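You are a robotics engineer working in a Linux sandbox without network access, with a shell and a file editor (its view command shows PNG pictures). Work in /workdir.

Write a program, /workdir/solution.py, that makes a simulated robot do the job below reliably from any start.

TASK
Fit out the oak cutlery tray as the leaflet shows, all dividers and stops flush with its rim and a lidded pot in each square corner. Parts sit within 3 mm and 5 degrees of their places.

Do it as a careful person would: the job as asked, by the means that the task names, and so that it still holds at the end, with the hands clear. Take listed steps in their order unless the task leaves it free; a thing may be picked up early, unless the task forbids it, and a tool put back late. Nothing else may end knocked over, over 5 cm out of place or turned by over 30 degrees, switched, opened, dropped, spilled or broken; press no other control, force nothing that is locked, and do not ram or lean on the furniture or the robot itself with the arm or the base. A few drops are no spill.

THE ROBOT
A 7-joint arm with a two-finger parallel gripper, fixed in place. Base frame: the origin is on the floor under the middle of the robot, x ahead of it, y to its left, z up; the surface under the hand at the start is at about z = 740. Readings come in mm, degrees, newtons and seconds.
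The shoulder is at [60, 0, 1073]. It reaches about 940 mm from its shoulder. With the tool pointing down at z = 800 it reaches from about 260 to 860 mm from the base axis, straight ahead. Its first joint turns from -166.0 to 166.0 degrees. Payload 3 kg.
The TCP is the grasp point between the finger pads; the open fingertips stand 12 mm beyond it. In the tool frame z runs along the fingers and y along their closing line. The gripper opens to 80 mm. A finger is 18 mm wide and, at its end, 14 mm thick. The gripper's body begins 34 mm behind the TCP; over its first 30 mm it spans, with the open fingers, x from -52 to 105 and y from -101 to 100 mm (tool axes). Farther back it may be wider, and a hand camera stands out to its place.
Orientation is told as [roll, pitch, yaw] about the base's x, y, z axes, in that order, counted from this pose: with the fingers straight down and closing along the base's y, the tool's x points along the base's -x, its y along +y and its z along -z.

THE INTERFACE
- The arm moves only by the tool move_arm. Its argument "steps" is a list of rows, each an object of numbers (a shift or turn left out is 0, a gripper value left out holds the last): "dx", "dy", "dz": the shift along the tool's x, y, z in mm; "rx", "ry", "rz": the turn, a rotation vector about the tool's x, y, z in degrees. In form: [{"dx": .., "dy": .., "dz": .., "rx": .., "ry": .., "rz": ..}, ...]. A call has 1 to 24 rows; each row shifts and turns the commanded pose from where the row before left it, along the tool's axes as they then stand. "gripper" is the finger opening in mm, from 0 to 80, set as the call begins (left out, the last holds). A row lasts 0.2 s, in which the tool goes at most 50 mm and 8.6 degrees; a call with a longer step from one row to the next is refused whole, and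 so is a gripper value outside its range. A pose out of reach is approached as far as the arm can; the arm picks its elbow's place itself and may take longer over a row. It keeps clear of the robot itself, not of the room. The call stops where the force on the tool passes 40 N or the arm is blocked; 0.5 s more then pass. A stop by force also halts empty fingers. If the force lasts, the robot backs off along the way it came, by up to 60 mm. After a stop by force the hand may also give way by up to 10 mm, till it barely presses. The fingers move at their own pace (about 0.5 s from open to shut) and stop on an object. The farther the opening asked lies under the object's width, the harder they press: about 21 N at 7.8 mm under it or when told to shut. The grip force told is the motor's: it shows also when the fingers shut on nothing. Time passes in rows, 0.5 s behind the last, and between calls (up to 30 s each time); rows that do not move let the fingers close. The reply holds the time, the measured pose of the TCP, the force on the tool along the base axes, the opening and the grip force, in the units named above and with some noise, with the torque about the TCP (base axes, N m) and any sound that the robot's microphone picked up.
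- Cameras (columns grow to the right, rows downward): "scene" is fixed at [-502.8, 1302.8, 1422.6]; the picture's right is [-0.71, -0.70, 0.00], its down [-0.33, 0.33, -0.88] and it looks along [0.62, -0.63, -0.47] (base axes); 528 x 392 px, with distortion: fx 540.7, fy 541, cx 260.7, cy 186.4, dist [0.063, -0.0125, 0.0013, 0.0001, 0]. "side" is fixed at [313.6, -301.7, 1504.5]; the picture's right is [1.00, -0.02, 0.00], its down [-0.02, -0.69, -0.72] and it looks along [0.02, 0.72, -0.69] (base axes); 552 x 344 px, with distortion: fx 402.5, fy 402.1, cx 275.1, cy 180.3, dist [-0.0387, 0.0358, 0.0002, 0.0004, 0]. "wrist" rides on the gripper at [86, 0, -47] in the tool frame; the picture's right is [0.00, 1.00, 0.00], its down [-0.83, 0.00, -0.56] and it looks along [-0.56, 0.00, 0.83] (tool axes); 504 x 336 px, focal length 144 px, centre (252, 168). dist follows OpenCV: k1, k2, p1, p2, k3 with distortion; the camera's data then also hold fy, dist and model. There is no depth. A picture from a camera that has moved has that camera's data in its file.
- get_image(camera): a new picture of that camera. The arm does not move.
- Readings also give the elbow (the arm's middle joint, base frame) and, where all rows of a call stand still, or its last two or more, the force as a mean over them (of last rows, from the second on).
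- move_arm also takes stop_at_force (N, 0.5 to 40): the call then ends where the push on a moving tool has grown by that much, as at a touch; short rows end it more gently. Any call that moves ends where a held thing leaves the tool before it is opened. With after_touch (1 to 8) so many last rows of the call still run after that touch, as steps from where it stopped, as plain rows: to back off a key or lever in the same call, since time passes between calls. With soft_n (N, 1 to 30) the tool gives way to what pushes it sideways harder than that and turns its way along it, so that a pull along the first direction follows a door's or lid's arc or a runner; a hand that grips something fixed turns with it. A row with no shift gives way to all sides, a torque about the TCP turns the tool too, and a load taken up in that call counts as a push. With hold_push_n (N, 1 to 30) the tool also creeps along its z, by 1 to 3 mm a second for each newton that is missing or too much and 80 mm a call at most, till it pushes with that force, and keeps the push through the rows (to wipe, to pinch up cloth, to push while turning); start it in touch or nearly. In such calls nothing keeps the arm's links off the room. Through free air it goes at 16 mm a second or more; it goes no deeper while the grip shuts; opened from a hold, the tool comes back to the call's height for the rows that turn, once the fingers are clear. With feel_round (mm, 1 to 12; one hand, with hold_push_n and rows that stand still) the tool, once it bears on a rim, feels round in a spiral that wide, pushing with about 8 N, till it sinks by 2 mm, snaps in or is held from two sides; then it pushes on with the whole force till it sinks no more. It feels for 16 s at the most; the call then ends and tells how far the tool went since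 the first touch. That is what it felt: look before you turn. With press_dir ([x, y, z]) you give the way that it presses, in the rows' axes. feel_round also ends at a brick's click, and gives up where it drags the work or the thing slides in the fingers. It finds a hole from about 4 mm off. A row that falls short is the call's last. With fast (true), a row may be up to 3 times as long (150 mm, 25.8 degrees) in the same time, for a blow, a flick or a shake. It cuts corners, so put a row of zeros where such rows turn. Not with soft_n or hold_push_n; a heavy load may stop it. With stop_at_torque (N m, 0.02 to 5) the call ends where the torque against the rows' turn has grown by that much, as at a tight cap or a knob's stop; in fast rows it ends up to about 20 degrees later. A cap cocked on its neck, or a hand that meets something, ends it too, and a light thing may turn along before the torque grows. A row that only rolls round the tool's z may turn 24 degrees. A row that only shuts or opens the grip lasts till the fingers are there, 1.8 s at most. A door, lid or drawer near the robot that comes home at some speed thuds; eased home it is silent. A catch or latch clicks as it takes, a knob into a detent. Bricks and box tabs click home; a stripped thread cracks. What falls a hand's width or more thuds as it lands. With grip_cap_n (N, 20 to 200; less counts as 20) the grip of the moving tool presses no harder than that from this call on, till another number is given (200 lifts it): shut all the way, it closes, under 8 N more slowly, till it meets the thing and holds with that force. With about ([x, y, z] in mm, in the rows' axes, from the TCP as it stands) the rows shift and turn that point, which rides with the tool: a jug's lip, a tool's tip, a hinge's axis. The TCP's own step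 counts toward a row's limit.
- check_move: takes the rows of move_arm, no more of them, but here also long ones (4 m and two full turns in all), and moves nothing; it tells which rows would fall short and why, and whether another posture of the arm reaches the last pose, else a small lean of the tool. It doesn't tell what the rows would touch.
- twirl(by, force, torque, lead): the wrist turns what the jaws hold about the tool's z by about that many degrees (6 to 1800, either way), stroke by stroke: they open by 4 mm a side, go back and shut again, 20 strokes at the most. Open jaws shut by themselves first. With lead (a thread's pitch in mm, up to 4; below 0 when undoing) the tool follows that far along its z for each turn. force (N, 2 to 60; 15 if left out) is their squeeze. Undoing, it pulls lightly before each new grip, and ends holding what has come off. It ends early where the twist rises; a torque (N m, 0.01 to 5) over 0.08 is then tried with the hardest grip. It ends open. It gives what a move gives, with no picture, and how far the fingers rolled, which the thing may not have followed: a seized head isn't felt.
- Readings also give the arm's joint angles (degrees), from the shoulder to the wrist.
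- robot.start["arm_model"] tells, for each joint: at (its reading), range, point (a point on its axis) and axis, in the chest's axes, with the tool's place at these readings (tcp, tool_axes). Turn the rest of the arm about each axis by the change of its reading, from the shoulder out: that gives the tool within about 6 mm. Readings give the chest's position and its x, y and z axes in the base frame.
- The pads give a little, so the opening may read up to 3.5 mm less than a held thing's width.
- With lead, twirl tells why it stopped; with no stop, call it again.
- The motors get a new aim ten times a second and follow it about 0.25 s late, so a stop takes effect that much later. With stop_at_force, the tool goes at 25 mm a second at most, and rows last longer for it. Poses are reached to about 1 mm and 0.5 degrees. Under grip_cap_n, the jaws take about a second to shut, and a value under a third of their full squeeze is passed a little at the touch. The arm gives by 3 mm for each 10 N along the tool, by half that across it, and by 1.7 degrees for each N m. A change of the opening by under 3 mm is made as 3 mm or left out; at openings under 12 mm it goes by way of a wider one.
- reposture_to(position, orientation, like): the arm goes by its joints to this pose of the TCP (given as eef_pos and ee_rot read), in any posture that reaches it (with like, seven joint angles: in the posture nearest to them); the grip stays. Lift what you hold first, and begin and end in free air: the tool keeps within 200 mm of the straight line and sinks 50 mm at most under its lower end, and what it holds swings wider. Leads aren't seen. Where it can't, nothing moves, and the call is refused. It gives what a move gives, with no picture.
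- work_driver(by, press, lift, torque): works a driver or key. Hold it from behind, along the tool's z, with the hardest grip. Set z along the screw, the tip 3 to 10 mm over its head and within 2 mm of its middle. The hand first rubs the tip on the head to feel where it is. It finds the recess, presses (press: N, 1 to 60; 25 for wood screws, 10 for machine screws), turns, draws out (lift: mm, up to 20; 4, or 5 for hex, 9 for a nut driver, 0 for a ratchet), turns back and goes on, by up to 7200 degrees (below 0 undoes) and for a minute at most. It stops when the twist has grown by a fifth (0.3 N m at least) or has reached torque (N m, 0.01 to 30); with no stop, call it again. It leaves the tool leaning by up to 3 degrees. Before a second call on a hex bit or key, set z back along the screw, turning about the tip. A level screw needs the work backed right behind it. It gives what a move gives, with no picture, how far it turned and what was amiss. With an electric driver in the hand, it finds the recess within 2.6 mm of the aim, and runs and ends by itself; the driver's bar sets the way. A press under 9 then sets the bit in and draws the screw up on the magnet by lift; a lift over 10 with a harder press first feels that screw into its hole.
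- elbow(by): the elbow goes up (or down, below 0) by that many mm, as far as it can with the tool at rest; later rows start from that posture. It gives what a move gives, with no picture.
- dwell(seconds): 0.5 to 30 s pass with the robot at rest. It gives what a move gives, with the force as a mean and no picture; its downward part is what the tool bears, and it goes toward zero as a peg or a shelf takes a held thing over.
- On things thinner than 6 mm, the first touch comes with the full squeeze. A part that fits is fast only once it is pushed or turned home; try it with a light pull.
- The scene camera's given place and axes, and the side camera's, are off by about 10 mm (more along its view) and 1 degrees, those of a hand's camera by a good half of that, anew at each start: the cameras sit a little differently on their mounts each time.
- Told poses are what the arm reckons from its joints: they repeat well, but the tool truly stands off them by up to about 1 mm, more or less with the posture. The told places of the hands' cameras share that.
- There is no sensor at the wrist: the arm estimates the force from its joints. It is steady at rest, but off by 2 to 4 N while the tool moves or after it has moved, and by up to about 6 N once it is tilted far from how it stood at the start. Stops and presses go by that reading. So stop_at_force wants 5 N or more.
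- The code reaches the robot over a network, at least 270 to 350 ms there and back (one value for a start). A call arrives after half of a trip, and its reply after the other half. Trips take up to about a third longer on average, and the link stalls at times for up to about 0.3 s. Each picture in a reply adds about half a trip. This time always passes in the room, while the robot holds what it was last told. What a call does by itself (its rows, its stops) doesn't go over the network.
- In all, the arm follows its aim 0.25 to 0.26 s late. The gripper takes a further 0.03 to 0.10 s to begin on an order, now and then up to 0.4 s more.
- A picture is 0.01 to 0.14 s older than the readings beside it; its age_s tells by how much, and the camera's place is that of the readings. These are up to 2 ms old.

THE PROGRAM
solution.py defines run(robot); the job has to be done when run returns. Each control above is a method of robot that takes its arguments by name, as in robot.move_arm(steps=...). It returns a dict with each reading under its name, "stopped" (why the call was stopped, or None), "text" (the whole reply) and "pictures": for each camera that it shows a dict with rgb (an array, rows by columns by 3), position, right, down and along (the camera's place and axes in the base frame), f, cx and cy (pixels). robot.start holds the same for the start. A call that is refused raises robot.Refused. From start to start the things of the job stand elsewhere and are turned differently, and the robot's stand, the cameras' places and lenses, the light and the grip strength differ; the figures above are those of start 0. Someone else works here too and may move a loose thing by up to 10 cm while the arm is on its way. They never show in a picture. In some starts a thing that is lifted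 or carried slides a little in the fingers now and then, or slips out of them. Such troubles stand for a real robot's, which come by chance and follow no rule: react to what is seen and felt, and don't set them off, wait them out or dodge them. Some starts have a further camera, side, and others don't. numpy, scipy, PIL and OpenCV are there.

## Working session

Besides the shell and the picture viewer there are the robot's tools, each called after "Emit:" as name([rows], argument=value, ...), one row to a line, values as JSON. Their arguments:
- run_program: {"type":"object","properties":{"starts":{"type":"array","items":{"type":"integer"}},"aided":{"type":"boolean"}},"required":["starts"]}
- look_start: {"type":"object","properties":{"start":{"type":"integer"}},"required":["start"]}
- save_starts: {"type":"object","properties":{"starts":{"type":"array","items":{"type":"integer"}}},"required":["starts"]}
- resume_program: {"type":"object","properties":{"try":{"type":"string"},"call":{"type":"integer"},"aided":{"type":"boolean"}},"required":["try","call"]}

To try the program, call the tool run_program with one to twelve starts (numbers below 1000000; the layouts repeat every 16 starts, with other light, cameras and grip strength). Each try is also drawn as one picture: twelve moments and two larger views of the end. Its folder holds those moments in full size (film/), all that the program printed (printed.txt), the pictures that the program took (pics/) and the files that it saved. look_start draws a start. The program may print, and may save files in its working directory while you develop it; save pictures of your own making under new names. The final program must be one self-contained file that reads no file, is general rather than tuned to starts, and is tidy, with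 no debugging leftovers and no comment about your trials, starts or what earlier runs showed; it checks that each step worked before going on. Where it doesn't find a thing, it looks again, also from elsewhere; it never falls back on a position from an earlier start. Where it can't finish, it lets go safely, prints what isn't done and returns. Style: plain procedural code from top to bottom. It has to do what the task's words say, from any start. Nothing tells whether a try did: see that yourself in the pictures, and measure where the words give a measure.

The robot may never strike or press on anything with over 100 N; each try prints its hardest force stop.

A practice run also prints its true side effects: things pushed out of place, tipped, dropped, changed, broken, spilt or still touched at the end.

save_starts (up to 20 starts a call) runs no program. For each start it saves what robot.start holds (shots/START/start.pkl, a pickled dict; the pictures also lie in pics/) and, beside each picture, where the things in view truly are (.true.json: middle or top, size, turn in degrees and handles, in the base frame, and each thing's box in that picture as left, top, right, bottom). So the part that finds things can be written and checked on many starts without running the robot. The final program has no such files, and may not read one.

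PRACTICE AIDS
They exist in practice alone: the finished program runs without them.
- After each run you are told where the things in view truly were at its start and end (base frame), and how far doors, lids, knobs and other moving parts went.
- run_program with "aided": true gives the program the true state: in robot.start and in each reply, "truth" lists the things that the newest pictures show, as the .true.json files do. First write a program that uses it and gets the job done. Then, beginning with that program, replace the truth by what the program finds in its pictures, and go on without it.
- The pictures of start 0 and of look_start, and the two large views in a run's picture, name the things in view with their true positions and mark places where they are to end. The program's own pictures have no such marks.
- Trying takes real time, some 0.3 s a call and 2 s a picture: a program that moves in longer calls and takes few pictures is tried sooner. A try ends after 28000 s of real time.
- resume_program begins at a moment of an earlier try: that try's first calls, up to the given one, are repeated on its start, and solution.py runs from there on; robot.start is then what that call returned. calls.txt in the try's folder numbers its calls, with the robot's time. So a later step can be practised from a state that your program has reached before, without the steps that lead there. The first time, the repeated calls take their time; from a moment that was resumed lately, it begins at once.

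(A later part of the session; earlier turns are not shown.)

```bash
cd /workdir/dev; cat g_plan.py d_arm.py
```

```text
# ---------------------------------------------------------------- choosing grips

KNOB = 13.0
CELL, PLAN_HALF = 2.0, 1200.0


def relief(without, grow=cv2.dilate):
    """A plan of the heights of all known things but one, each grown a little."""
    heights = np.full((int(2 * PLAN_HALF / CELL),) * 2, TABLE, np.float32)
    blocks = [carry(placed(thing), corners(block)) for thing in known(without) for block in SHAPES[thing["kind"]]["boxes"]]
    for points in sorted(blocks, key=lambda points: points[:, 2].max()):
        cells = np.rint((points[:, :2] + PLAN_HALF) / CELL).astype(np.int32)
        cv2.fillConvexPoly(heights, cv2.convexHull(cells), points[:, 2].max())
    return grow(heights, np.ones((3, 3)))


def clearance(heights, points):
    """How high each point stands over the plan."""
    return points[..., 2] - sample(heights, (points[..., :2] + PLAN_HALF) / CELL, cv2.INTER_NEAREST)


@functools.lru_cache(None)
def hand_points(width):
    """Points on the hand, opened for a thing of that width."""
    points = [FOREARM_END]
    for low, high in (*hand_boxes(width + 14), *CAMERA_AND_WRIST):
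        grid = lattice(*[np.linspace(a, b, int((b - a) / (10 if b - a < 210 else 30)) + 2) for a, b in zip(low, high)])
        points.append(grid[((grid == low) | (grid == high)).any(1)])
    return np.concatenate(points)


def new_grip(point, approach, closing, width, cost, final):
    """A way to hold a part, with the fingertips at that point of its frame.

    A final grip is one with which the part can be fitted in.
    """
    pose = shift(*point - 12 * approach)
    pose[:3, :3] = np.c_[np.cross(closing, approach), closing, approach]
    return {"pose": pose, "width": width, "cost": cost, "final": final}


def side_grips(kind):
    """Grips on two opposite faces, from all round and at several depths and places."""
    low, high = SHAPES[kind]["boxes"][0] if kind == "lid" else bounds(kind)
    # A divider is best held where the camera just sees its end or its outer notch.
    camera_x, best, others = (inv(state["camera to tool"]) @ state["mount"])[0, 3], 0.0, ()
    if kind in LONG:
        best, others = camera_x - 18 - HALF_LENGTH[kind], (-100, -30, 5, 35, 101)
    elif kind == "cross":
        best, others = max(-17.0, camera_x - 4 + LANES[0]), (-131, -66, 66, 131)
    axes = [axis for axis in range(3) if high[axis] - low[axis] < 66 and (axis < 2 or kind in HALF_LENGTH)]
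    depths = (24, 13, 6.5) if kind in HALF_LENGTH else (16, 9, 6)
    for axis, sign, angle, along, depth in itertools.product(axes, (1, -1), range(0, 360, 15), (best, *others), depths):
        closing = np.eye(3)[axis] * sign
        approach = turn(*closing * angle)[:3, :3] @ ([0, 1, 0] if axis == 2 else [0, 0, -1])
        anchor = (low + high) / 2 + [along * (sign if kind == "cross" else 1), 0, 0]
        entry = np.min(np.where(approach > 0, anchor - low, high - anchor) / np.maximum(np.abs(approach), 1e-9))
        final = angle == 0 and kind != "lid" and (axis == 1 or kind == "pot") and (sign > 0 or kind not in LONG)
        cost = (depths[0] - depth) / 3 + abs(along - best * final) / 15 + (5 if along != best and final else 0)
        yield new_grip(anchor + (depth - entry) * approach, approach, closing, high[axis] - low[axis], cost, final)


def knob_grips():
    for yaw, pitch in itertools.product(range(0, 360, 15), (-45, -30, -15, 0, 15, 30, 45)):
        _, closing, approach = (turn(z=yaw) @ FINGERS_DOWN @ turn(y=pitch))[:3, :3].T
        point = np.array([0, 0, LID_PLATE + 1.3 + 9 * abs(np.sin(np.radians(pitch)))]) + 5 * approach * [1, 1, 0]
        yield new_grip(point, approach, closing, KNOB, -3.0, pitch == 0)


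@functools.lru_cache(None)
def grips(kind):
    """All grips in which only the finger pads meet the part."""
    found = [*side_grips(kind), *(knob_grips() if kind == "lid" else ())]
    return [grip for grip in found
            if not within(SHAPES[kind]["boxes"], carry(grip["pose"], hand_points(grip["width"]))).any()]


def grip_cost(grip, pose, heights):
    """The cost of that grip on a part at that pose; infinite where the hand can't get there."""
    tool = pose @ grip["pose"]
    back = tool @ shift(z=-50)
    cost = grip["cost"] + lean(tool) / 15 + max(strain(tool), strain(back))
    if cost == np.inf:
        return cost
    points = hand_points(grip["width"])
    room = min(clearance(heights, carry(at, points)).min() for at in (tool, tool @ shift(z=-20), back))
    return cost + max(0.0, 5 - room) if room > 1 else np.inf


def crowding(tool):
    """How much that isn't listed, such as the leaflet, seems to stand where the hand's body would be."""
    body = carry(tool, lattice(np.linspace(-67, 120, 9), np.linspace(-116, 116, 11), [-28]))
    behind = carry(inv(state["site"]), body)[:, 1] > 180
    return occupancy(body[behind], state["views"], not_table).sum() / 3 if behind.any() else 0.0


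def stances(kind):
    """The ways in which a part may be set down on the table, each with a cost for what is then left to do."""
    on_end = [(20, turn(y=angle)) for angle in (90, -90)]
    on_side = [(40, turn(x=angle)) for angle in (90, -90)]
    tilts = {"pot": (15,), "lid": (25, 40, 55, 70)}.get(kind, ())
    tipping = [(tilt / 3, turn(z=yaw) @ turn(y=tilt) @ turn(z=-yaw)) for tilt in tilts for yaw in (0, 90, 180, 270)]
    options = {"pot": tipping + [(40, pose) for _, pose in on_end] + on_side, "lid": tipping, "stop": on_end + on_side}
    options = [(0, np.eye(4))] + options[kind] if kind in options else on_end
    points = np.concatenate([corners(block) for block in SHAPES[kind]["boxes"]])
    middle = bounds(kind).mean(0)
    return [(cost, shift(*-carry(pose, middle)[:2], -carry(pose, points)[:, 2].min()) @ pose) for cost, pose in options]


def free_spots(heights):
    """Places on the table with room around them, each with a cost."""
    points, size = plan_points(state["site"], 620, 170, 10)
    free = occupancy(points, state["views"], lambda warmth, light: 1 + 0 * warmth) > 0.9
    free &= (occupancy(points, state["views"], not_table) < 0.4) & (clearance(heights, points) > -1)
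    room = 10 * cv2.distanceTransform(np.pad(free.reshape(size), 1).astype(np.uint8), cv2.DIST_L2, 5)[1:-1, 1:-1].ravel()
    cost = np.maximum(0, 80 - room) / 8 + np.abs(norm(points[:, :2] - SHOULDER[:2], axis=1) - 540) / 60
    return [(cost[i], shift(*points[i])) for i in peaks(np.where(room >= 45, -cost, -np.inf), points, 10, 50) if room[i] >= 45]


def plan(part):
    """Chooses a grip; if the part can't be fitted in with any, also a pose to set it down in first."""
    kind, pose, heights = part["kind"], placed(part), relief(part)
    options = [(grip_cost(grip, pose, heights) + 8 * sum(grip is g for g in part["failed grips"]), grip)
               for grip in grips(kind)]
    options = sorted((option for option in options if option[0] < np.inf), key=lambda option: option[0])
    finals = [(cost + crowding(pose @ grip["pose"]), grip) for cost, grip in options if grip["final"]]
    log("plan", kind, len(options), [round(c) for c, _ in finals[:8]])  #D
    if finals:
        return min(finals, key=lambda option: option[0])[1], None

    pairs = [(cost + left + lean(stance @ grip["pose"]) / 15, grip, stance)
             for cost, grip in options for left, stance in stances(kind)
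             if carry(stance @ grip["pose"], hand_points(grip["width"]))[:, 2].min() > 1]
    spots, best = free_spots(heights), (np.inf, None, None)
    for cost, grip, stance in sorted(pairs, key=lambda pair: pair[0])[:40]:
        cost += crowding(pose @ grip["pose"])
        for (spot_cost, spot), yaw in itertools.product(spots, range(0, 360, 15)):
            if cost + spot_cost + grip["cost"] >= best[0]:
                continue
            rest = spot @ turn(z=bearing(spot) + yaw) @ stance
            total = cost + spot_cost + grip_cost(grip, rest, heights)
            if total < best[0] and extent(kind)[0] > 100:
                total += min(grip_cost(g, rest, heights) for g in grips(kind) if g["final"])
            if total < best[0]:
                best = total, grip, rest
    log("   detour", len(pairs), len(spots), best[0], *([] if best[1] is None else [as_step(best[1]["pose"]), best[1]["width"], as_step(best[2]), lean(pose @ best[1]["pose"]), twist(pose @ best[1]["pose"]), lean(best[2] @ best[1]["pose"]), twist(best[2] @ best[1]["pose"])]))  #D
    if best[1] is None:
        raise Setback("the hand can't get at it")
    return best[1:]

# ---------------------------------------------------------------- moving the arm

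SHOULDER, TWISTS = np.array([60.0, 0.0, 1073.0]), (-105, 195)
CAMERA_AND_WRIST = np.array([box(26, 108, -40, 40, -90, -34), box(-60, 60, -60, 60, -270, -100)], float)
FOREARM_END = np.array([turn(z=angle)[:3, :3] @ [135, 0, z] for angle in range(0, 360, 15) for z in (-170, -250)])


class Setback(Exception):
    """A step did not work out."""


def held():
    return [thing for thing in state["things"] if thing["on"] == "hand"]


def note(reply):
    """Keeps a reply's readings; tells whether the call ran to its end."""
    tool = shift(*reply["eef_pos"])
    tool[:3, :3] = Rotation.from_euler("xyz", reply["ee_rot"], degrees=True).as_matrix()
    state.update(tool=tool @ FINGERS_DOWN, opening=reply["gripper_width"])
    state["reply"] = reply  #D
    if reply["stopped"] or "aim" not in state:
        state["aim"] = state["tool"]
        log("stopped:", (reply["stopped"] or "")[:60], reply["ft_force"], reply["eef_pos"])  #D
    for part in held():
        if state["opening"] < part["width"] - 4:
            part.update(on="table", pose=placed(part, state["tool"]), lost=True)
            raise Setback("it slipped out of the fingers")
    return not reply["stopped"]


def move(robot, *poses, pace=45.0, **options):
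    """Takes the tool through the poses in straight lines, `pace` mm to a row; False if it was stopped."""
    waypoints = [state["aim"]]
    for pose in poses:
        start = waypoints[-1]
        change = as_step(inv(start) @ pose)
        count = int(max(norm(change[:3]), norm(change[3:]) * 5.5) / pace) + 1
        waypoints += [start @ as_pose(change * (i + 1) / count) for i in range(count)]
    for first in range(0, len(waypoints) - 1, 24):
        stretch = waypoints[first:first + 25]
        rows = [dict(zip(("dx", "dy", "dz", "rx", "ry", "rz"), as_step(inv(a) @ b).tolist()))
                for a, b in zip(stretch, stretch[1:])]
        state["aim"] = stretch[-1]
        if not note(robot.move_arm(steps=rows, **options)):
            return False
    return True


def set_fingers(robot, opening):
    note(robot.move_arm(steps=[{}, {}, {}], gripper=opening))


def rise(robot, height, pace=20.0, **options):
    return move(robot, shift(z=height) @ state["aim"], pace=pace, **options)


def look(robot):
    """A picture of the hand camera, with the arm at rest."""
    note(robot.dwell(seconds=0.5))
    view = make_view(robot.get_image(camera="wrist")["pictures"]["wrist"], opening=state["opening"])
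    view["tool"] = view["told"] @ state["camera to tool"]
    view["n"] = robot.count() - 1  #D
    return view


def bearing(pose):
    return np.degrees(np.arctan2(pose[1, 3] - SHOULDER[1], pose[0, 3] - SHOULDER[0]))


def distance(pose):
    return norm(pose[:2, 3] - SHOULDER[:2])


def twist(tool):
    """The hand's turn about the vertical; 0 with its camera toward the robot."""
    return wrap(heading(tool) - bearing(tool) - 45) + 45


def overreach(tool):
    """By how much the pose lies beyond the arm's easy reach."""
    wrist = tool[:3, 3] - 210 * tool[:3, 2] - SHOULDER
    return np.hypot(norm(wrist[:2]) - 88 * np.cos(np.radians(lean(tool))), wrist[2]) - 704


def strain(tool):
    """How awkward the pose is for the arm; infinite where it doesn't reach or the wrist is at a limit."""
    outward, sideways, upward = turn(z=-bearing(tool))[:3, :3] @ tool[:3, 2]
    bent_back = outward - 0.8 * abs(sideways) - distance(tool) / 1100
    if overreach(tool) > 0 or not TWISTS[0] <= twist(tool) <= TWISTS[1] or bent_back > 0 or upward > 0.1:
        return np.inf
    return abs(twist(tool) - 30) / 100 + max(0.0, overreach(tool) + 40) / 10 + max(0.0, bent_back + 0.3) * 10


def within_reach(tool):
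    """The pose, drawn toward the robot or pushed away from it as far as the arm needs."""
    push = max(0.0, 310 - distance(tool)) - 1.1 * max(0.0, overreach(tool))
    return shift(*turn(z=bearing(tool))[:3, 0] * push) @ tool


def top(thing):
    return carry(placed(thing), corners(bounds(thing["kind"])))[:, 2].max()


def outermost(tool):
    """The corners of the hand and of what it holds, with the tool at this pose."""
    points = [FOREARM_END] + [corners(block) for block in (*hand_boxes(state["opening"]), *CAMERA_AND_WRIST)]
    points += [carry(part["pose"], corners(bounds(part["kind"]))) for part in held()]
    return carry(tool, np.concatenate(points))


def in_front(tool):
    """The pose, drawn forward till it is clear of the leaflet, which leans back behind the tray."""
    if "site" not in state:
        return tool
    _, behind, height = carry(inv(state["site"]), outermost(tool)).T
    return shift(*state["site"][:3, 1] * min(0.0, (150 + height / 2 - behind).min())) @ tool


def travel(robot, target, **options):
    """Goes to the pose above all known things and in front of the leaflet; with a load, low and gently."""
    start = state["aim"]
    level = max([TABLE + POT] + [top(t) for t in state["things"] if t["on"] != "hand"]) + (18 if held() else 70)

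    def raised(tool):
        return within_reach(shift(z=max(0.0, level - outermost(tool)[:, 2].min())) @ tool)

    ends = [np.r_[pose[:3, 3], twist(pose), as_step(turn(z=-heading(pose)) @ pose @ FINGERS_DOWN)[3:]]
            for pose in (start, target)]
    count, path = int(np.abs((ends[1] - ends[0]) / [80, 80, 80, 14, 14, 14, 14]).max()) + 1, []
    for values in np.linspace(*ends, count + 1):
        place = shift(*values[:3])
        path.append(raised(place @ turn(z=bearing(place) + values[3]) @ turn(*values[4:]) @ FINGERS_DOWN))
    if count > 1:
        path = path[:1] + [within_reach(in_front(pose)) for pose in path] + path[-1:]
    if not move(robot, *path, target, pace=20 if held() else 45, **options):
        raise Setback("the arm was stopped on its way")


def look_from(robot, frame, x, y, height, yaw):
    """A picture with the camera over that place of the frame, looking down and toward `yaw`."""
    eye, to_tool = frame @ shift(x, y, height) @ turn(z=yaw), FINGERS_DOWN @ shift(-86, 0, 47)
    wanted = twist(eye @ to_tool)
    travel(robot, within_reach(in_front(eye @ turn(z=np.clip(wanted, *TWISTS) - wanted) @ to_tool)))
    return look(robot)


def settle(robot, target, points, tolerance):
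    """Brings points that ride with the tool to where the target pose puts them, as seen from above.

    The arm stops a little differently each time, so it comes in anew until it stands well.
    """
    level = turn(z=-heading(target))
    for attempt in range(25):
        move(robot, target, target, target)
        error = carry(level @ state["tool"], points) - carry(level @ target, points)
        if (np.abs(error[:, :2]) <= np.array(tolerance) * (1 + attempt / 15)).all():
            break
        state["aim"] = state["aim"] @ as_pose(as_step(inv(target) @ state["tool"]) / (attempt + 2))
        move(robot, shift(z=2) @ target @ shift(2, 2) @ turn(z=1))
    log("settle", attempt, np.abs(error).max(0))  #D
```

```bash
cd /workdir/dev; cat b_edges.py e_survey.py
```

```text
# ---------------------------------------------------------------- matching edges to pictures

state = {"mount": np.eye(4), "table colour": np.zeros(2), "things": []}


def make_view(picture, tool=None, opening=None):
    told = np.eye(4)
    u, _, v = np.linalg.svd(np.stack([picture["right"], picture["down"], picture["along"]], 1))
    told[:3, :3], told[:3, 3] = u @ v, picture["position"]
    return {"rgb": cv2.GaussianBlur(picture["rgb"].astype(np.float32), (0, 0), 0.5), "told": told,
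            "tool": tool, "opening": opening, "dist": picture.get("dist"),
            "focal": np.array([picture["f"], picture.get("fy", picture["f"])]),
            "centre": np.array([picture["cx"], picture["cy"]]) - 0.5}


def camera(view):
    return view["told"] if view["tool"] is None else view["told"] @ state["mount"]


def placed(thing, tool=None):
    """The thing's pose in the base frame."""
    if thing["on"] == "table":
        return thing["pose"]
    return (tool if thing["on"] == "hand" else state["tray"]["pose"]) @ thing["pose"]


def known(but=None):
    """The things whose places are known."""
    return [thing for thing in state["things"] if thing is not but and not thing["lost"]]


def pixels(view, points, margin=3):
    """Projects points given in the camera's frame; also tells which fall in the picture."""
    xy = points[:, :2] / np.maximum(points[:, 2:], 1.0)
    if view["dist"] is not None:
        k1, k2, p1, p2, k3 = view["dist"]
        r2 = np.minimum((xy ** 2).sum(1, keepdims=True), 1.0)
        xy = xy * (1 + r2 * (k1 + r2 * (k2 + r2 * k3)) + 2 * xy @ [[p2], [p1]]) + r2 * [p2, p1]
    uv = xy * view["focal"] + view["centre"]
    size = np.array(view["rgb"].shape[1::-1])
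    return uv, (points[:, 2] > 5) & ((uv > margin) & (uv < size - 1 - margin)).all(1)


def sample(image, uv, method=cv2.INTER_LINEAR):
    flat = np.clip(uv.reshape(-1, 2), -1e4, 1e4).astype(np.float32)
    padded = np.resize(flat, (len(flat) // 1024 + 1, 1024, 2))
    values = cv2.remap(image, padded, None, method, borderMode=cv2.BORDER_REPLICATE)
    return values.reshape(-1, *image.shape[2:])[:len(flat)].reshape(*uv.shape[:-1], *image.shape[2:])


def first_hit(pose, boxes, eye, points, margin):
    """Where the sights from the eye (0) through the points (1) first meet the boxes, grown by margin."""
    start = carry(inv(pose), eye)
    ray = carry(inv(pose), points) - start
    ray = 1 / np.where(np.abs(ray) < 1e-9, 1e-9, ray)[:, None]
    a, b = (boxes[:, 0] - margin - start) * ray, (boxes[:, 1] + margin - start) * ray
    enter, leave = np.minimum(a, b).max(2), np.maximum(a, b).min(2)
    return np.where((enter < leave) & (leave > 0), enter, np.inf).min(1)


def hidden(view, points, others, hand_margin):
    """Whether the hand or one of the other things hides these points of the base frame."""
    eye, result = camera(view)[:3, 3], np.zeros(len(points), bool)
    if view["tool"] is not None:
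        result |= first_hit(view["tool"], hand_boxes(view["opening"]), eye, points, hand_margin) < 1
    for other in others:
        margin = 0.8 if other["on"] == "hand" else -0.3
        result |= first_hit(placed(other, view["tool"]), SHAPES[other["kind"]]["boxes"], eye, points, margin) < 1
    return result


def outline(thing, view):
    """The thing's visible edge points: pixel, normal, and how they move with thing and camera."""
    shape, pose = SHAPES[thing["kind"]], placed(thing, view["tool"])
    to_camera = inv(camera(view)) @ pose
    point, face_a, face_b, bevel = shape["point"], shape["face_a"], shape["face_b"], shape["bevel"]
    uv, inside = pixels(view, carry(to_camera, point))
    tangent = pixels(view, carry(to_camera, point + shape["along"]))[0] - uv
    length = np.maximum(norm(tangent, axis=1), 1e-6)
    normal = (tangent / length[:, None]) @ [[0, 1], [-1, 0]]
    see_a, see_b = (((inv(to_camera)[:3, 3] - point) * face).sum(1) for face in (face_a, face_b))
    keep = inside & ((see_a > 0) | (see_b > 0)) & (shape["to_end"] * length > 2.5)
    keep = np.flatnonzero(keep & (np.diff(np.floor(np.cumsum(length * keep) / 4), prepend=-1) > 0))
    world, others = carry(pose, point[keep]), known(thing)
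    keep = keep[(first_hit(pose, shape["boxes"], camera(view)[:3, 3], world, -0.05) >= 1)
                & ~hidden(view, world, others, 1.0 if thing["on"] == "hand" else 3.0)]

    # A bevel that looks wide gives two lines; a narrow one gives one, in its middle or on the contour.
    across = pixels(view, carry(to_camera, point + bevel * (face_a - face_b)))[0] - uv
    width = np.abs((across * normal).sum(1)) * (see_a + see_b > 0)
    double, single = keep[width[keep] > 2.6], keep[width[keep] <= 2.6]
    crease = (see_a[single] > 0) & (see_b[single] > 0)
    share = np.r_[np.where(crease, 0.5, np.abs(see_a[single]) > np.abs(see_b[single])), 0 * double, 0 * double + 1]
    spread = np.hypot(0.25, np.r_[np.where(crease, 0.4, 0.2) * width[single], 0 * double, 0 * double])
    keep = np.r_[single, double, double]
    point = point[keep] - bevel * (share[:, None] * face_a[keep] + (1 - share[:, None]) * face_b[keep])

    q, normal, edge = carry(to_camera, point), normal[keep], shape["edge"][keep]
    slope = np.c_[normal, -(normal * q[:, :2]).sum(1) / q[:, 2]] * view["focal"][0] / q[:, 2:]
    local = slope @ to_camera[:3, :3]
    return {"uv": pixels(view, q)[0], "normal": normal, "point": point, "spread": spread,
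            "sigma": spread * np.sqrt(np.maximum(np.bincount(edge)[edge] / 6, 1)),
            "by_thing": np.c_[local, np.radians(np.cross(point, local))],
            "by_camera": -np.c_[slope, np.radians(np.cross(q, slope))]}


def contrast(view, line, reach):
    """The strength of the colour step across each edge point, at offsets half a pixel apart."""
    across = span(reach + 0.5, 0.5)[None, :, None, None] * line["normal"][:, None, None]
    along = span(2, 1)[None, None, :, None] * (line["normal"] @ [[0, 1], [-1, 0]])[:, None, None]
    colours = sample(view["rgb"], line["uv"][:, None, None] + across + along, cv2.INTER_CUBIC).mean(2)
    return norm(colours[:, 2:] - colours[:, :-2], axis=2)


def nearest_edges(view, line, reach):
    """For each edge point the offset to the likeliest edge of the picture, and that edge's strength."""
    strength, offsets = contrast(view, line, reach + 0.5), span(reach, 0.5)
    before, middle, after = strength[:, :-2], strength[:, 1:-1], strength[:, 2:]
    peaks = np.where((middle >= before) & (middle > after), middle, 0)
    best = np.arange(len(peaks)), (peaks * np.exp(-(offsets / reach) ** 2)).argmax(1)
    bend = np.minimum(before[best] - 2 * middle[best] + after[best], -1e-6)
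    return offsets[best[1]] + np.clip(0.25 * (before[best] - after[best]) / bend, -0.5, 0.5), peaks[best]


def search(thing, views, steps):
    """Tries small steps of the thing; gives the one whose edges stand out most."""
    score = np.zeros(len(steps))
    for view in views:
        line = outline(thing, view)
        if len(line["uv"]):
            offsets = line["by_thing"].astype(np.float32) @ steps.T.astype(np.float32)
            reach = np.ceil(min(np.abs(offsets).max(), 60)) + 1
            strength = contrast(view, line, reach)
            strength = cv2.blur(strength / (strength + 12), (3, 1))
            index = np.clip(np.rint(2 * (offsets + reach)).astype(int), 0, strength.shape[1] - 1)
            score += np.take_along_axis(strength, index, 1).sum(0)
    return steps[score.argmax()]


def equations(thing, view, reach):
    """Weighted linear equations that pull the thing's edges onto those of the picture."""
    line = outline(thing, view)
    if not len(line["uv"]):
        return np.zeros((0, 6)), np.zeros((0, 6)), np.zeros(0), np.zeros(0)
    offset, strength = nearest_edges(view, line, reach)
    trust = strength ** 2 / (strength ** 2 + 8 ** 2) / (1 + (offset / np.hypot(line["spread"], reach / 4)) ** 2)
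    weight = np.sqrt(trust) / line["sigma"]
    support = strength / (strength + 8) * np.exp(-(offset / (0.5 + line["spread"])) ** 2)
    return line["by_thing"] * weight[:, None], line["by_camera"] * weight[:, None], offset * weight, support


def parent_axes(thing):
    """Turns a small step along the thing's own axes into one along the axes of what it is on."""
    return np.kron(np.eye(2), thing["pose"][:3, :3])


def refine(thing, views, sigma, reaches=(2.5, 2, 2, 2)):
    """Moves the thing onto its edges; gives how well the pictures bear them out (0 to 1).

    sigma is how far it may be off, along and about the axes of what it is on.
    """
    prior, moved, support = np.diag(1 / np.array(sigma, float)) @ parent_axes(thing), np.zeros(6), []
    for reach in reaches:
        by_thing, _, offset, support = map(np.concatenate, zip(*[equations(thing, v, reach) for v in views]))
        step = np.linalg.lstsq(np.r_[by_thing, prior], np.r_[offset, -prior @ moved], rcond=None)[0]
        thing["pose"], moved = thing["pose"] @ as_pose(step), moved + step
    return support.sum() / max(len(support), 15)


# ---------------------------------------------------------------- surveying the table


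def spot_tray(robot, frame):
    """Looks at a place from above and gives the tray that fits best there, and the views."""
    frame = shift(*frame[:2, 3], TABLE) @ turn(z=bearing(frame))
    views = [look_from(robot, frame, -130, y, 340, 0) for y in (-220, 220, 0)]
    trays = [new_thing("tray", pose) for pose in guess_trays(views, 2)]
    return max(trays, key=lambda tray: fit_tray(tray, views[-1:], 24)), views


def circle(robot, centre, height, radius):
    frame = shift(*centre[:2, 3], TABLE) @ turn(z=bearing(centre))
    return [look_from(robot, frame @ turn(z=yaw), -radius, 0, height, 0) for yaw in (-80, 0, 90, 175)]


def find_tray(robot):
    """Finds the tray, and with it the hand camera's true mount and the table's colour."""
    pictures = robot.start["pictures"]
    views = [make_view(p, state["tool"] if name == "wrist" else None, state["opening"]) for name, p in pictures.items()]
    places = guess_trays(views, 1) + [turn(z=angle) @ shift(580) for angle in (0, 45, -45, 90, -90)]
    for place in places:
        state["mount"] = np.eye(4)
        tray, views = spot_tray(robot, place)
        views += circle(robot, tray["pose"], 240, 125)
        support, agreeing = calibrate(tray, views)
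        log("tray", support, agreeing, as_step(state["mount"]), as_step(tray["pose"]))  #D
        if support > 0.35 and agreeing > 0.7:
            orient_tray(tray, views)
            state.update(tray=tray, site=tray["pose"], things=[tray])
            learn_table_colour(tray, views)
            return
    raise Setback("the tray is nowhere to be seen")


def slot_contrast(plank, views, x, side, rows, facing):
    """How far a slot-wide strip of a plank differs from the wood before and after it.

    rows are (y, z) places on the face whose normal is `facing`; side mirrors them.
    """
    points = np.array([[x + dx, y * side, z] for dx in (-11, -8, -1.5, 1.5, 8, 11) for y, z in rows])
    others, total, weights = [t for t in state["things"] if t is not plank], 0.0, 1e-3
    for view in views:
        warmth, light, seen = (a.reshape(3, 2, -1) for a in colours(view, carry(plank["pose"], points), others=others))
        clear, ray = seen.all((0, 1)), carry(inv(plank["pose"]), camera(view)[:3, 3]) - points.mean(0)
        squarely = ray * [1, side, 1] @ facing / norm(ray)
        if clear.any() and squarely > 0.15:
            before, middle, after = np.stack([warmth, light], -1)[:, :, clear].mean((1, 2))
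            weight = clear.sum() * squarely * (200 / norm(ray)) ** 4
            total, weights = total + weight * np.sqrt(max(0, (middle - before) @ (middle - after))), weights + weight
    return total / weights


def tell_dividers(robot, planks, kinds, views):
    """Turns the long dividers' frames so that the notch is at +x, and tells them apart by their grooves."""
    def notch(plank, x):
        return max(slot_contrast(plank, views, x, side, [(4, 15), (4, 17), (4, 19)], (0, 1, 0)) for side in (1, -1))

    def groove(plank, side):
        return (slot_contrast(plank, views, STOP_Y, side, [(4, z) for z in range(20, 42, 5)], (0, 1, 0))
                + slot_contrast(plank, views, STOP_Y, side, [(2.2, 43.8), (3, 43.5)], (0, 0, 1)))

    for plank in planks:
        log("notch", notch(plank, CROSS_Y), notch(plank, -CROSS_Y))  #D
        plank["pose"] = plank["pose"] @ turn(z=180 * (notch(plank, -CROSS_Y) > notch(plank, CROSS_Y)))
    views = views + [look_from(robot, plank["pose"], STOP_Y - 25, 0, 150, 0) for plank in planks]
    marks = [{"plain": 0, "left": groove(p, 1) - groove(p, -1), "right": groove(p, -1) - groove(p, 1)} for p in planks]
    log("grooves", [(groove(p, 1), groove(p, -1)) for p in planks])  #D
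    best = max(itertools.permutations(kinds, len(planks)), key=lambda order: sum(m[k] for m, k in zip(marks, order)))
    for plank, kind in zip(planks, best):
        plank["kind"] = kind


def survey(robot):
    """Looks over the table on both sides of the tray and lists the parts."""
    frame = state["site"]
    state["views"] = views = [look_from(robot, frame, x, y, 250, yaw) for x, y, yaw in (
        (560, -70, 180), (480, 120, 180), (300, 110, 180), (400, -40, 180), (470, -170, 90), (320, -170, 90),
        (170, -170, 90), (-160, -140, 90), (-300, -170, 90), (-450, -120, 90), (-300, 60, 180), (-140, 60, 180))]
    for kind, count in (("cross", 1), ("plain", 4), ("pot", 2), ("stop", 2), ("lid", 2)):
        found = find_parts(kind, count, views, frame @ shift(0, 70), 620, 280)
        if kind == "plain":
            tell_dividers(robot, found, ("plain", *LONG), views)
    log([(t["kind"], round(heading(inv(frame) @ placed(t)))) for t in state["things"]])  #D
```

```bash
cd /workdir/dev; cat c_find.py
```

```text
# ---------------------------------------------------------------- finding things


def colours(view, points, hand_margin=6.0, others=()):
    """Warmth and brightness (both logarithmic) at these points, and which of them are in sight."""
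    uv, seen = pixels(view, carry(inv(camera(view)), points))
    seen[seen] = ~hidden(view, points[seen], others, hand_margin)
    logs = np.log(sample(view["rgb"], uv) + 4)
    return logs[:, 0] - logs[:, 2] - state["table colour"][0], logs[:, 1] - state["table colour"][1], seen


def plan_points(frame, half_x, half_y, cell):
    xs, ys = span(half_x, cell), span(half_y, cell)
    return carry(frame, lattice(xs, ys, [0.0])), (len(xs), len(ys))


def rectangles(value, cell, size, ring, angles):
    """For each cell of a plan, how well a rectangle around it stands out from its border, and at what angle."""
    offsets = span(norm(size) / 2 + 1.5 * ring, cell)
    grid, best = lattice(offsets, offsets), np.full(value.shape, -np.inf, np.float32)
    best_angle = np.zeros(value.shape)
    for angle in angles:
        beyond = (np.abs(grid @ turn(z=angle)[:2, :2]) - np.array(size) / 2).max(1)
        inner = np.clip(0.5 - beyond / cell, 0, 1)
        border = np.clip(0.5 - (beyond - ring) / cell, 0, 1) - inner
        kernel = (inner / inner.sum() - border / border.sum()).reshape(len(offsets), -1)
        score = cv2.filter2D(value.astype(np.float32), -1, kernel.astype(np.float32), borderType=cv2.BORDER_CONSTANT)
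        best_angle[score > best] = angle
        best = np.maximum(best, score)
    return best.ravel(), best_angle.ravel()


def peaks(score, points, count, apart):
    score, found = score.copy(), []
    for _ in range(count):
        found.append(score.argmax())
        score[norm(points - points[found[-1]], axis=1) < apart] = -np.inf
    return found


def guess_trays(views, count):
    """The likeliest poses of the tray, as the most oak-coloured rectangles within the arm's reach."""
    points, size = plan_points(shift(z=TABLE + RIM + 5), 1000, 1000, 8)
    value, sights = np.ones(len(points)), np.zeros(len(points))
    for view in views:
        warmth, _, seen = colours(view, points, 12.0)
        neutral = np.percentile(np.log((view["rgb"][..., 0] + 4) / (view["rgb"][..., 2] + 4)), 30)
        value[seen] = np.clip((warmth[seen] + state["table colour"][0] - neutral - 0.3) / 0.15, -1, value[seen])
        sights += seen
    value = (value * np.minimum(sights / min(len(views), 2), 1)).reshape(size)
    score, angle = rectangles(value, 8, (342, 282), 24, np.arange(0, 180, 3))
    score[np.abs(norm(points[:, :2], axis=1) - 580) > 280] = -np.inf
    return [shift(*points[i, :2], TABLE) @ turn(z=angle[i]) for i in peaks(score, points, count, 45)]


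def steps_of(x=(0,), y=(0,), z=(0,), roll=(0,), pitch=(0,), yaw=(0,)):
    return lattice(x, y, z, roll, pitch, yaw).astype(float)


def fit_tray(tray, views, wide):
    """Fits the tray's edges from a guess that is up to about `wide` off."""
    for half in (wide, wide / 2):
        xy = span(half, half / 8)
        steps = steps_of(xy, xy, span(half * 0.7, half / 8), yaw=span(half / 8, half / 32))
        tray["pose"] = tray["pose"] @ as_pose(search(tray, views, steps))
        support = refine(tray, views, (10, 10, 10, 2, 2, 2), (4, 3, 3, 2, 2))
    return support


def calibrate(tray, views):
    """Fits the hand camera's mount together with the tray, which is seen from several sides."""
    own = [new_thing("tray", tray["pose"]) for _ in views]
    for thing, view in zip(own, views):
        fit_tray(thing, [view], 28)
    sights = [inv(camera(view)) @ thing["pose"] for thing, view in zip(own, views)]
    level = shift(*tray["pose"][:2, 3], TABLE) @ turn(z=heading(tray["pose"]))

    def misfit(p):
        to_tray = inv(level @ shift(p[0], p[1]) @ turn(z=p[2]))
        gaps = [as_step(to_tray @ view["told"] @ as_pose(p[3:]) @ sight) for view, sight in zip(views, sights)]
        return (np.array(gaps + [p[3:] / 20]) * [1, 1, 1, 3, 3, 3]).ravel()

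    p = least_squares(misfit, least_squares(misfit, np.zeros(9), loss="soft_l1").x, loss="cauchy").x
    tray["pose"], state["mount"] = level @ shift(p[0], p[1]) @ turn(z=p[2]), as_pose(p[3:])
    for reach in (3, 2, 2, 2):
        by_thing, by_camera, offset, support = map(np.concatenate, zip(*[equations(tray, v, reach) for v in views]))
        step = np.linalg.lstsq(np.c_[by_thing[:, [0, 1, 5]], by_camera], offset, rcond=None)[0]
        tray["pose"] = tray["pose"] @ shift(step[0], step[1]) @ turn(z=step[2])
        state["mount"] = state["mount"] @ as_pose(step[3:])
    return support.mean(), (norm(misfit(p).reshape(-1, 6), axis=1) < 5)[:-1].mean()


def orient_tray(tray, views):
    """Turns the tray's frame so that the housings in its short walls are where the pictures show them."""
    def housings(pose):
        thing, found = new_thing("tray", pose), []
        for view in views:
            x, y, z = np.abs(outline(thing, view)["point"].T)
            found += list(equations(thing, view, 2)[3][(x > 150) & (x < 166) & (y < 100) & (z > 8) & (z < 48)])
        return np.mean(found)

    tray["pose"] = max((tray["pose"], tray["pose"] @ turn(z=180)), key=housings)


def learn_table_colour(tray, views):
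    points = plan_points(tray["pose"], 560, 170, 8)[0]
    points = points[~covers(tray, points, 10)]
    warmth, light, seen = map(np.concatenate, zip(*[colours(view, points, others=[tray]) for view in views]))
    counts, edges = np.histogram(warmth[seen], np.arange(-1, 1, 0.02))
    usual = edges[np.convolve(counts, np.ones(5), "same").argmax()] + 0.01
    state["table colour"] += usual, np.median(light[seen & (np.abs(warmth - usual) < 0.05)])


def covers(thing, points, margin):
    """Which points lie over or under the thing."""
    flat = turn(z=-heading(placed(thing)))
    own, points = carry(flat @ placed(thing), corners(bounds(thing["kind"])))[:, :2], carry(flat, points)[:, :2]
    return ((points > own.min(0) - margin) & (points < own.max(0) + margin)).all(1)


def oak(warmth, light):
    return warmth / 0.45 + np.minimum(light + 0.3, 0) / 1.2


def maple(warmth, light):
    return np.minimum(warmth / 0.3, 2 + light / 0.5)


def brass(warmth, light):
    return (warmth - 0.3) / 0.3


def walnut(warmth, light):
    return np.minimum(-light / 1.2, 2 + warmth / 0.2)


def not_table(warmth, light):
    return np.maximum(-warmth / 0.1, warmth / 0.3)


# For each kind: its colour, the height of the slice that is searched, and the angles to try.
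LOOKS = {
    "cross": (oak, 36, np.arange(0, 180, 1.5)),
    "plain": (oak, 36, np.arange(0, 180, 1.5)),
    "pot": (walnut, 30, np.arange(0, 90, 6)),
    "stop": (walnut, 32, np.arange(0, 180, 5)),
    "lid": (maple, 8, np.arange(0, 90, 6)),
}


def steep(view, points, angle):
    """Whether the camera looks down on the points within that angle of the vertical."""
    ray = camera(view)[:3, 3] - points
    return ray[..., 2] > norm(ray, axis=-1) * np.cos(np.radians(angle))


def occupancy(points, views, cue):
    """How far the points show a colour from everywhere (0 to 1). Sights that meet known things don't count."""
    values = [np.full(len(points), np.inf)]
    for view in views:
        eye, near = camera(view)[:3, 3], np.flatnonzero(steep(view, points, 58))
        warmth, light, seen = colours(view, points[near])
        on_table = eye + (points[near] - eye) * (eye[2] - TABLE) / (eye[2] - points[near, 2:])
        for thing in known():
            seen &= first_hit(placed(thing, view["tool"]), bounds(thing["kind"])[None], eye, on_table, 2.0) >= 1
        values.append(values[0].copy())
        values[-1][near[seen]] = np.clip(cue(warmth, light), 0, 1)[seen]
    lowest, second = np.sort(values, 0)[:2]
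    return np.where(second < np.inf, 0.7 * lowest + 0.3 * second, np.where(lowest < np.inf, 0.6 * lowest, 0))


def near_views(thing, views, count=4):
    """The views that show the thing best."""
    views = [view for view in views if steep(view, placed(thing)[:3, 3], 65)]
    sizes = [len(outline(thing, view)["uv"]) for view in views]
    return [views[i] for i in np.argsort(sizes)[::-1][:count] if sizes[i] > 8]


def fit_resting(thing, views, wide):
    """Fits a thing that stands level, from a guess that is up to about `wide` off."""
    views, half = near_views(thing, views), extent(thing["kind"])[0] / 2
    if not views:
        return 0.0
    xy, yaw = span(wide, wide / 8), np.degrees(min(wide / half, 0.25)) * span(0.8, 0.8 / 6)
    thing["pose"] = thing["pose"] @ as_pose(search(thing, views, steps_of(xy, xy, yaw=yaw)))
    if half > 100:
        thing["pose"] = thing["pose"] @ as_pose(search(thing, views, steps_of(span(4 * wide, 0.7))))
    return refine(thing, views, (3, 3, 0.3, 0.1, 0.1, 3))


def judge(kind, pose, views):
    """Fits a thing near a guess, and scores its edges and its colour."""
    if kind in HALF_LENGTH:
        guesses, wide = [new_thing(kind, pose @ shift(z=RACK_LIFT))], 5
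    else:
        guesses, wide = [new_thing(kind, pose @ turn(z=angle)) for angle in (0, 22, -22, 45)], 12
    thing = max(guesses, key=lambda guess: fit_resting(guess, views, wide))
    support = [fit_resting(thing, views, reach) for reach in (wide * 0.7, 3)][-1]
    cue, height, _ = LOOKS[kind]
    points = lattice(extent(kind)[0] / 2 * np.array([-0.95, -0.9, -0.85, 0.85, 0.9, 0.95]), [-1, 1], [height])
    colour = occupancy(carry(thing["pose"], points - [0, 0, thing["pose"][2, 3] - TABLE]), views, cue).reshape(2, -1).mean(1).min()
    if kind == "lid":
        colour = min(colour, occupancy(carry(thing["pose"], lattice([-2, 2], [-2, 2], [22])), views, brass).mean())
    thing["dbg"] = support, colour  #D
    thing["score"] = (support - 0.2) * min(1.0, colour / 0.5) ** 2
    return thing


def find_parts(kind, count, views, frame, half_x, half_y):
    """Looks for that many parts of a kind in a stretch of the table; lists those found among the things."""
    cue, height, angles = LOOKS[kind]
    points, size = plan_points(frame @ shift(z=height), half_x, half_y, 3)
    score, angle = rectangles(occupancy(points, views, cue).reshape(size), 3, extent(kind)[:2], 12, angles)
    for thing in state["things"]:
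        score[covers(thing, points, 22)] = -np.inf
    guesses, found = [], []
    for _ in range(count + 5):
        best = score.argmax()
        pose = shift(*points[best, :2], TABLE) @ turn(z=heading(frame) + angle[best])
        score[covers(new_thing(kind, pose), points, (extent(kind)[0] / 2, 25))] = -np.inf
        guesses.append(judge(kind, pose, views))
    guesses.sort(key=lambda thing: -thing["score"])
    log(kind, [(t["score"], *t["dbg"], *as_step(inv(state["tray"]["pose"]) @ t["pose"])[:2].round().astype(int)) for t in guesses[:count + 2]])  #D
    for thing in guesses:
        middle = carry(thing["pose"], lattice(span(0.4, 0.1) * extent(kind)[0], [0], [0]))
        if thing["score"] > 0.1 and len(found) < count and not any(covers(t, middle, 4).any() for t in state["things"]):
            state["things"].append(thing)
            found.append(thing)
    return found
```

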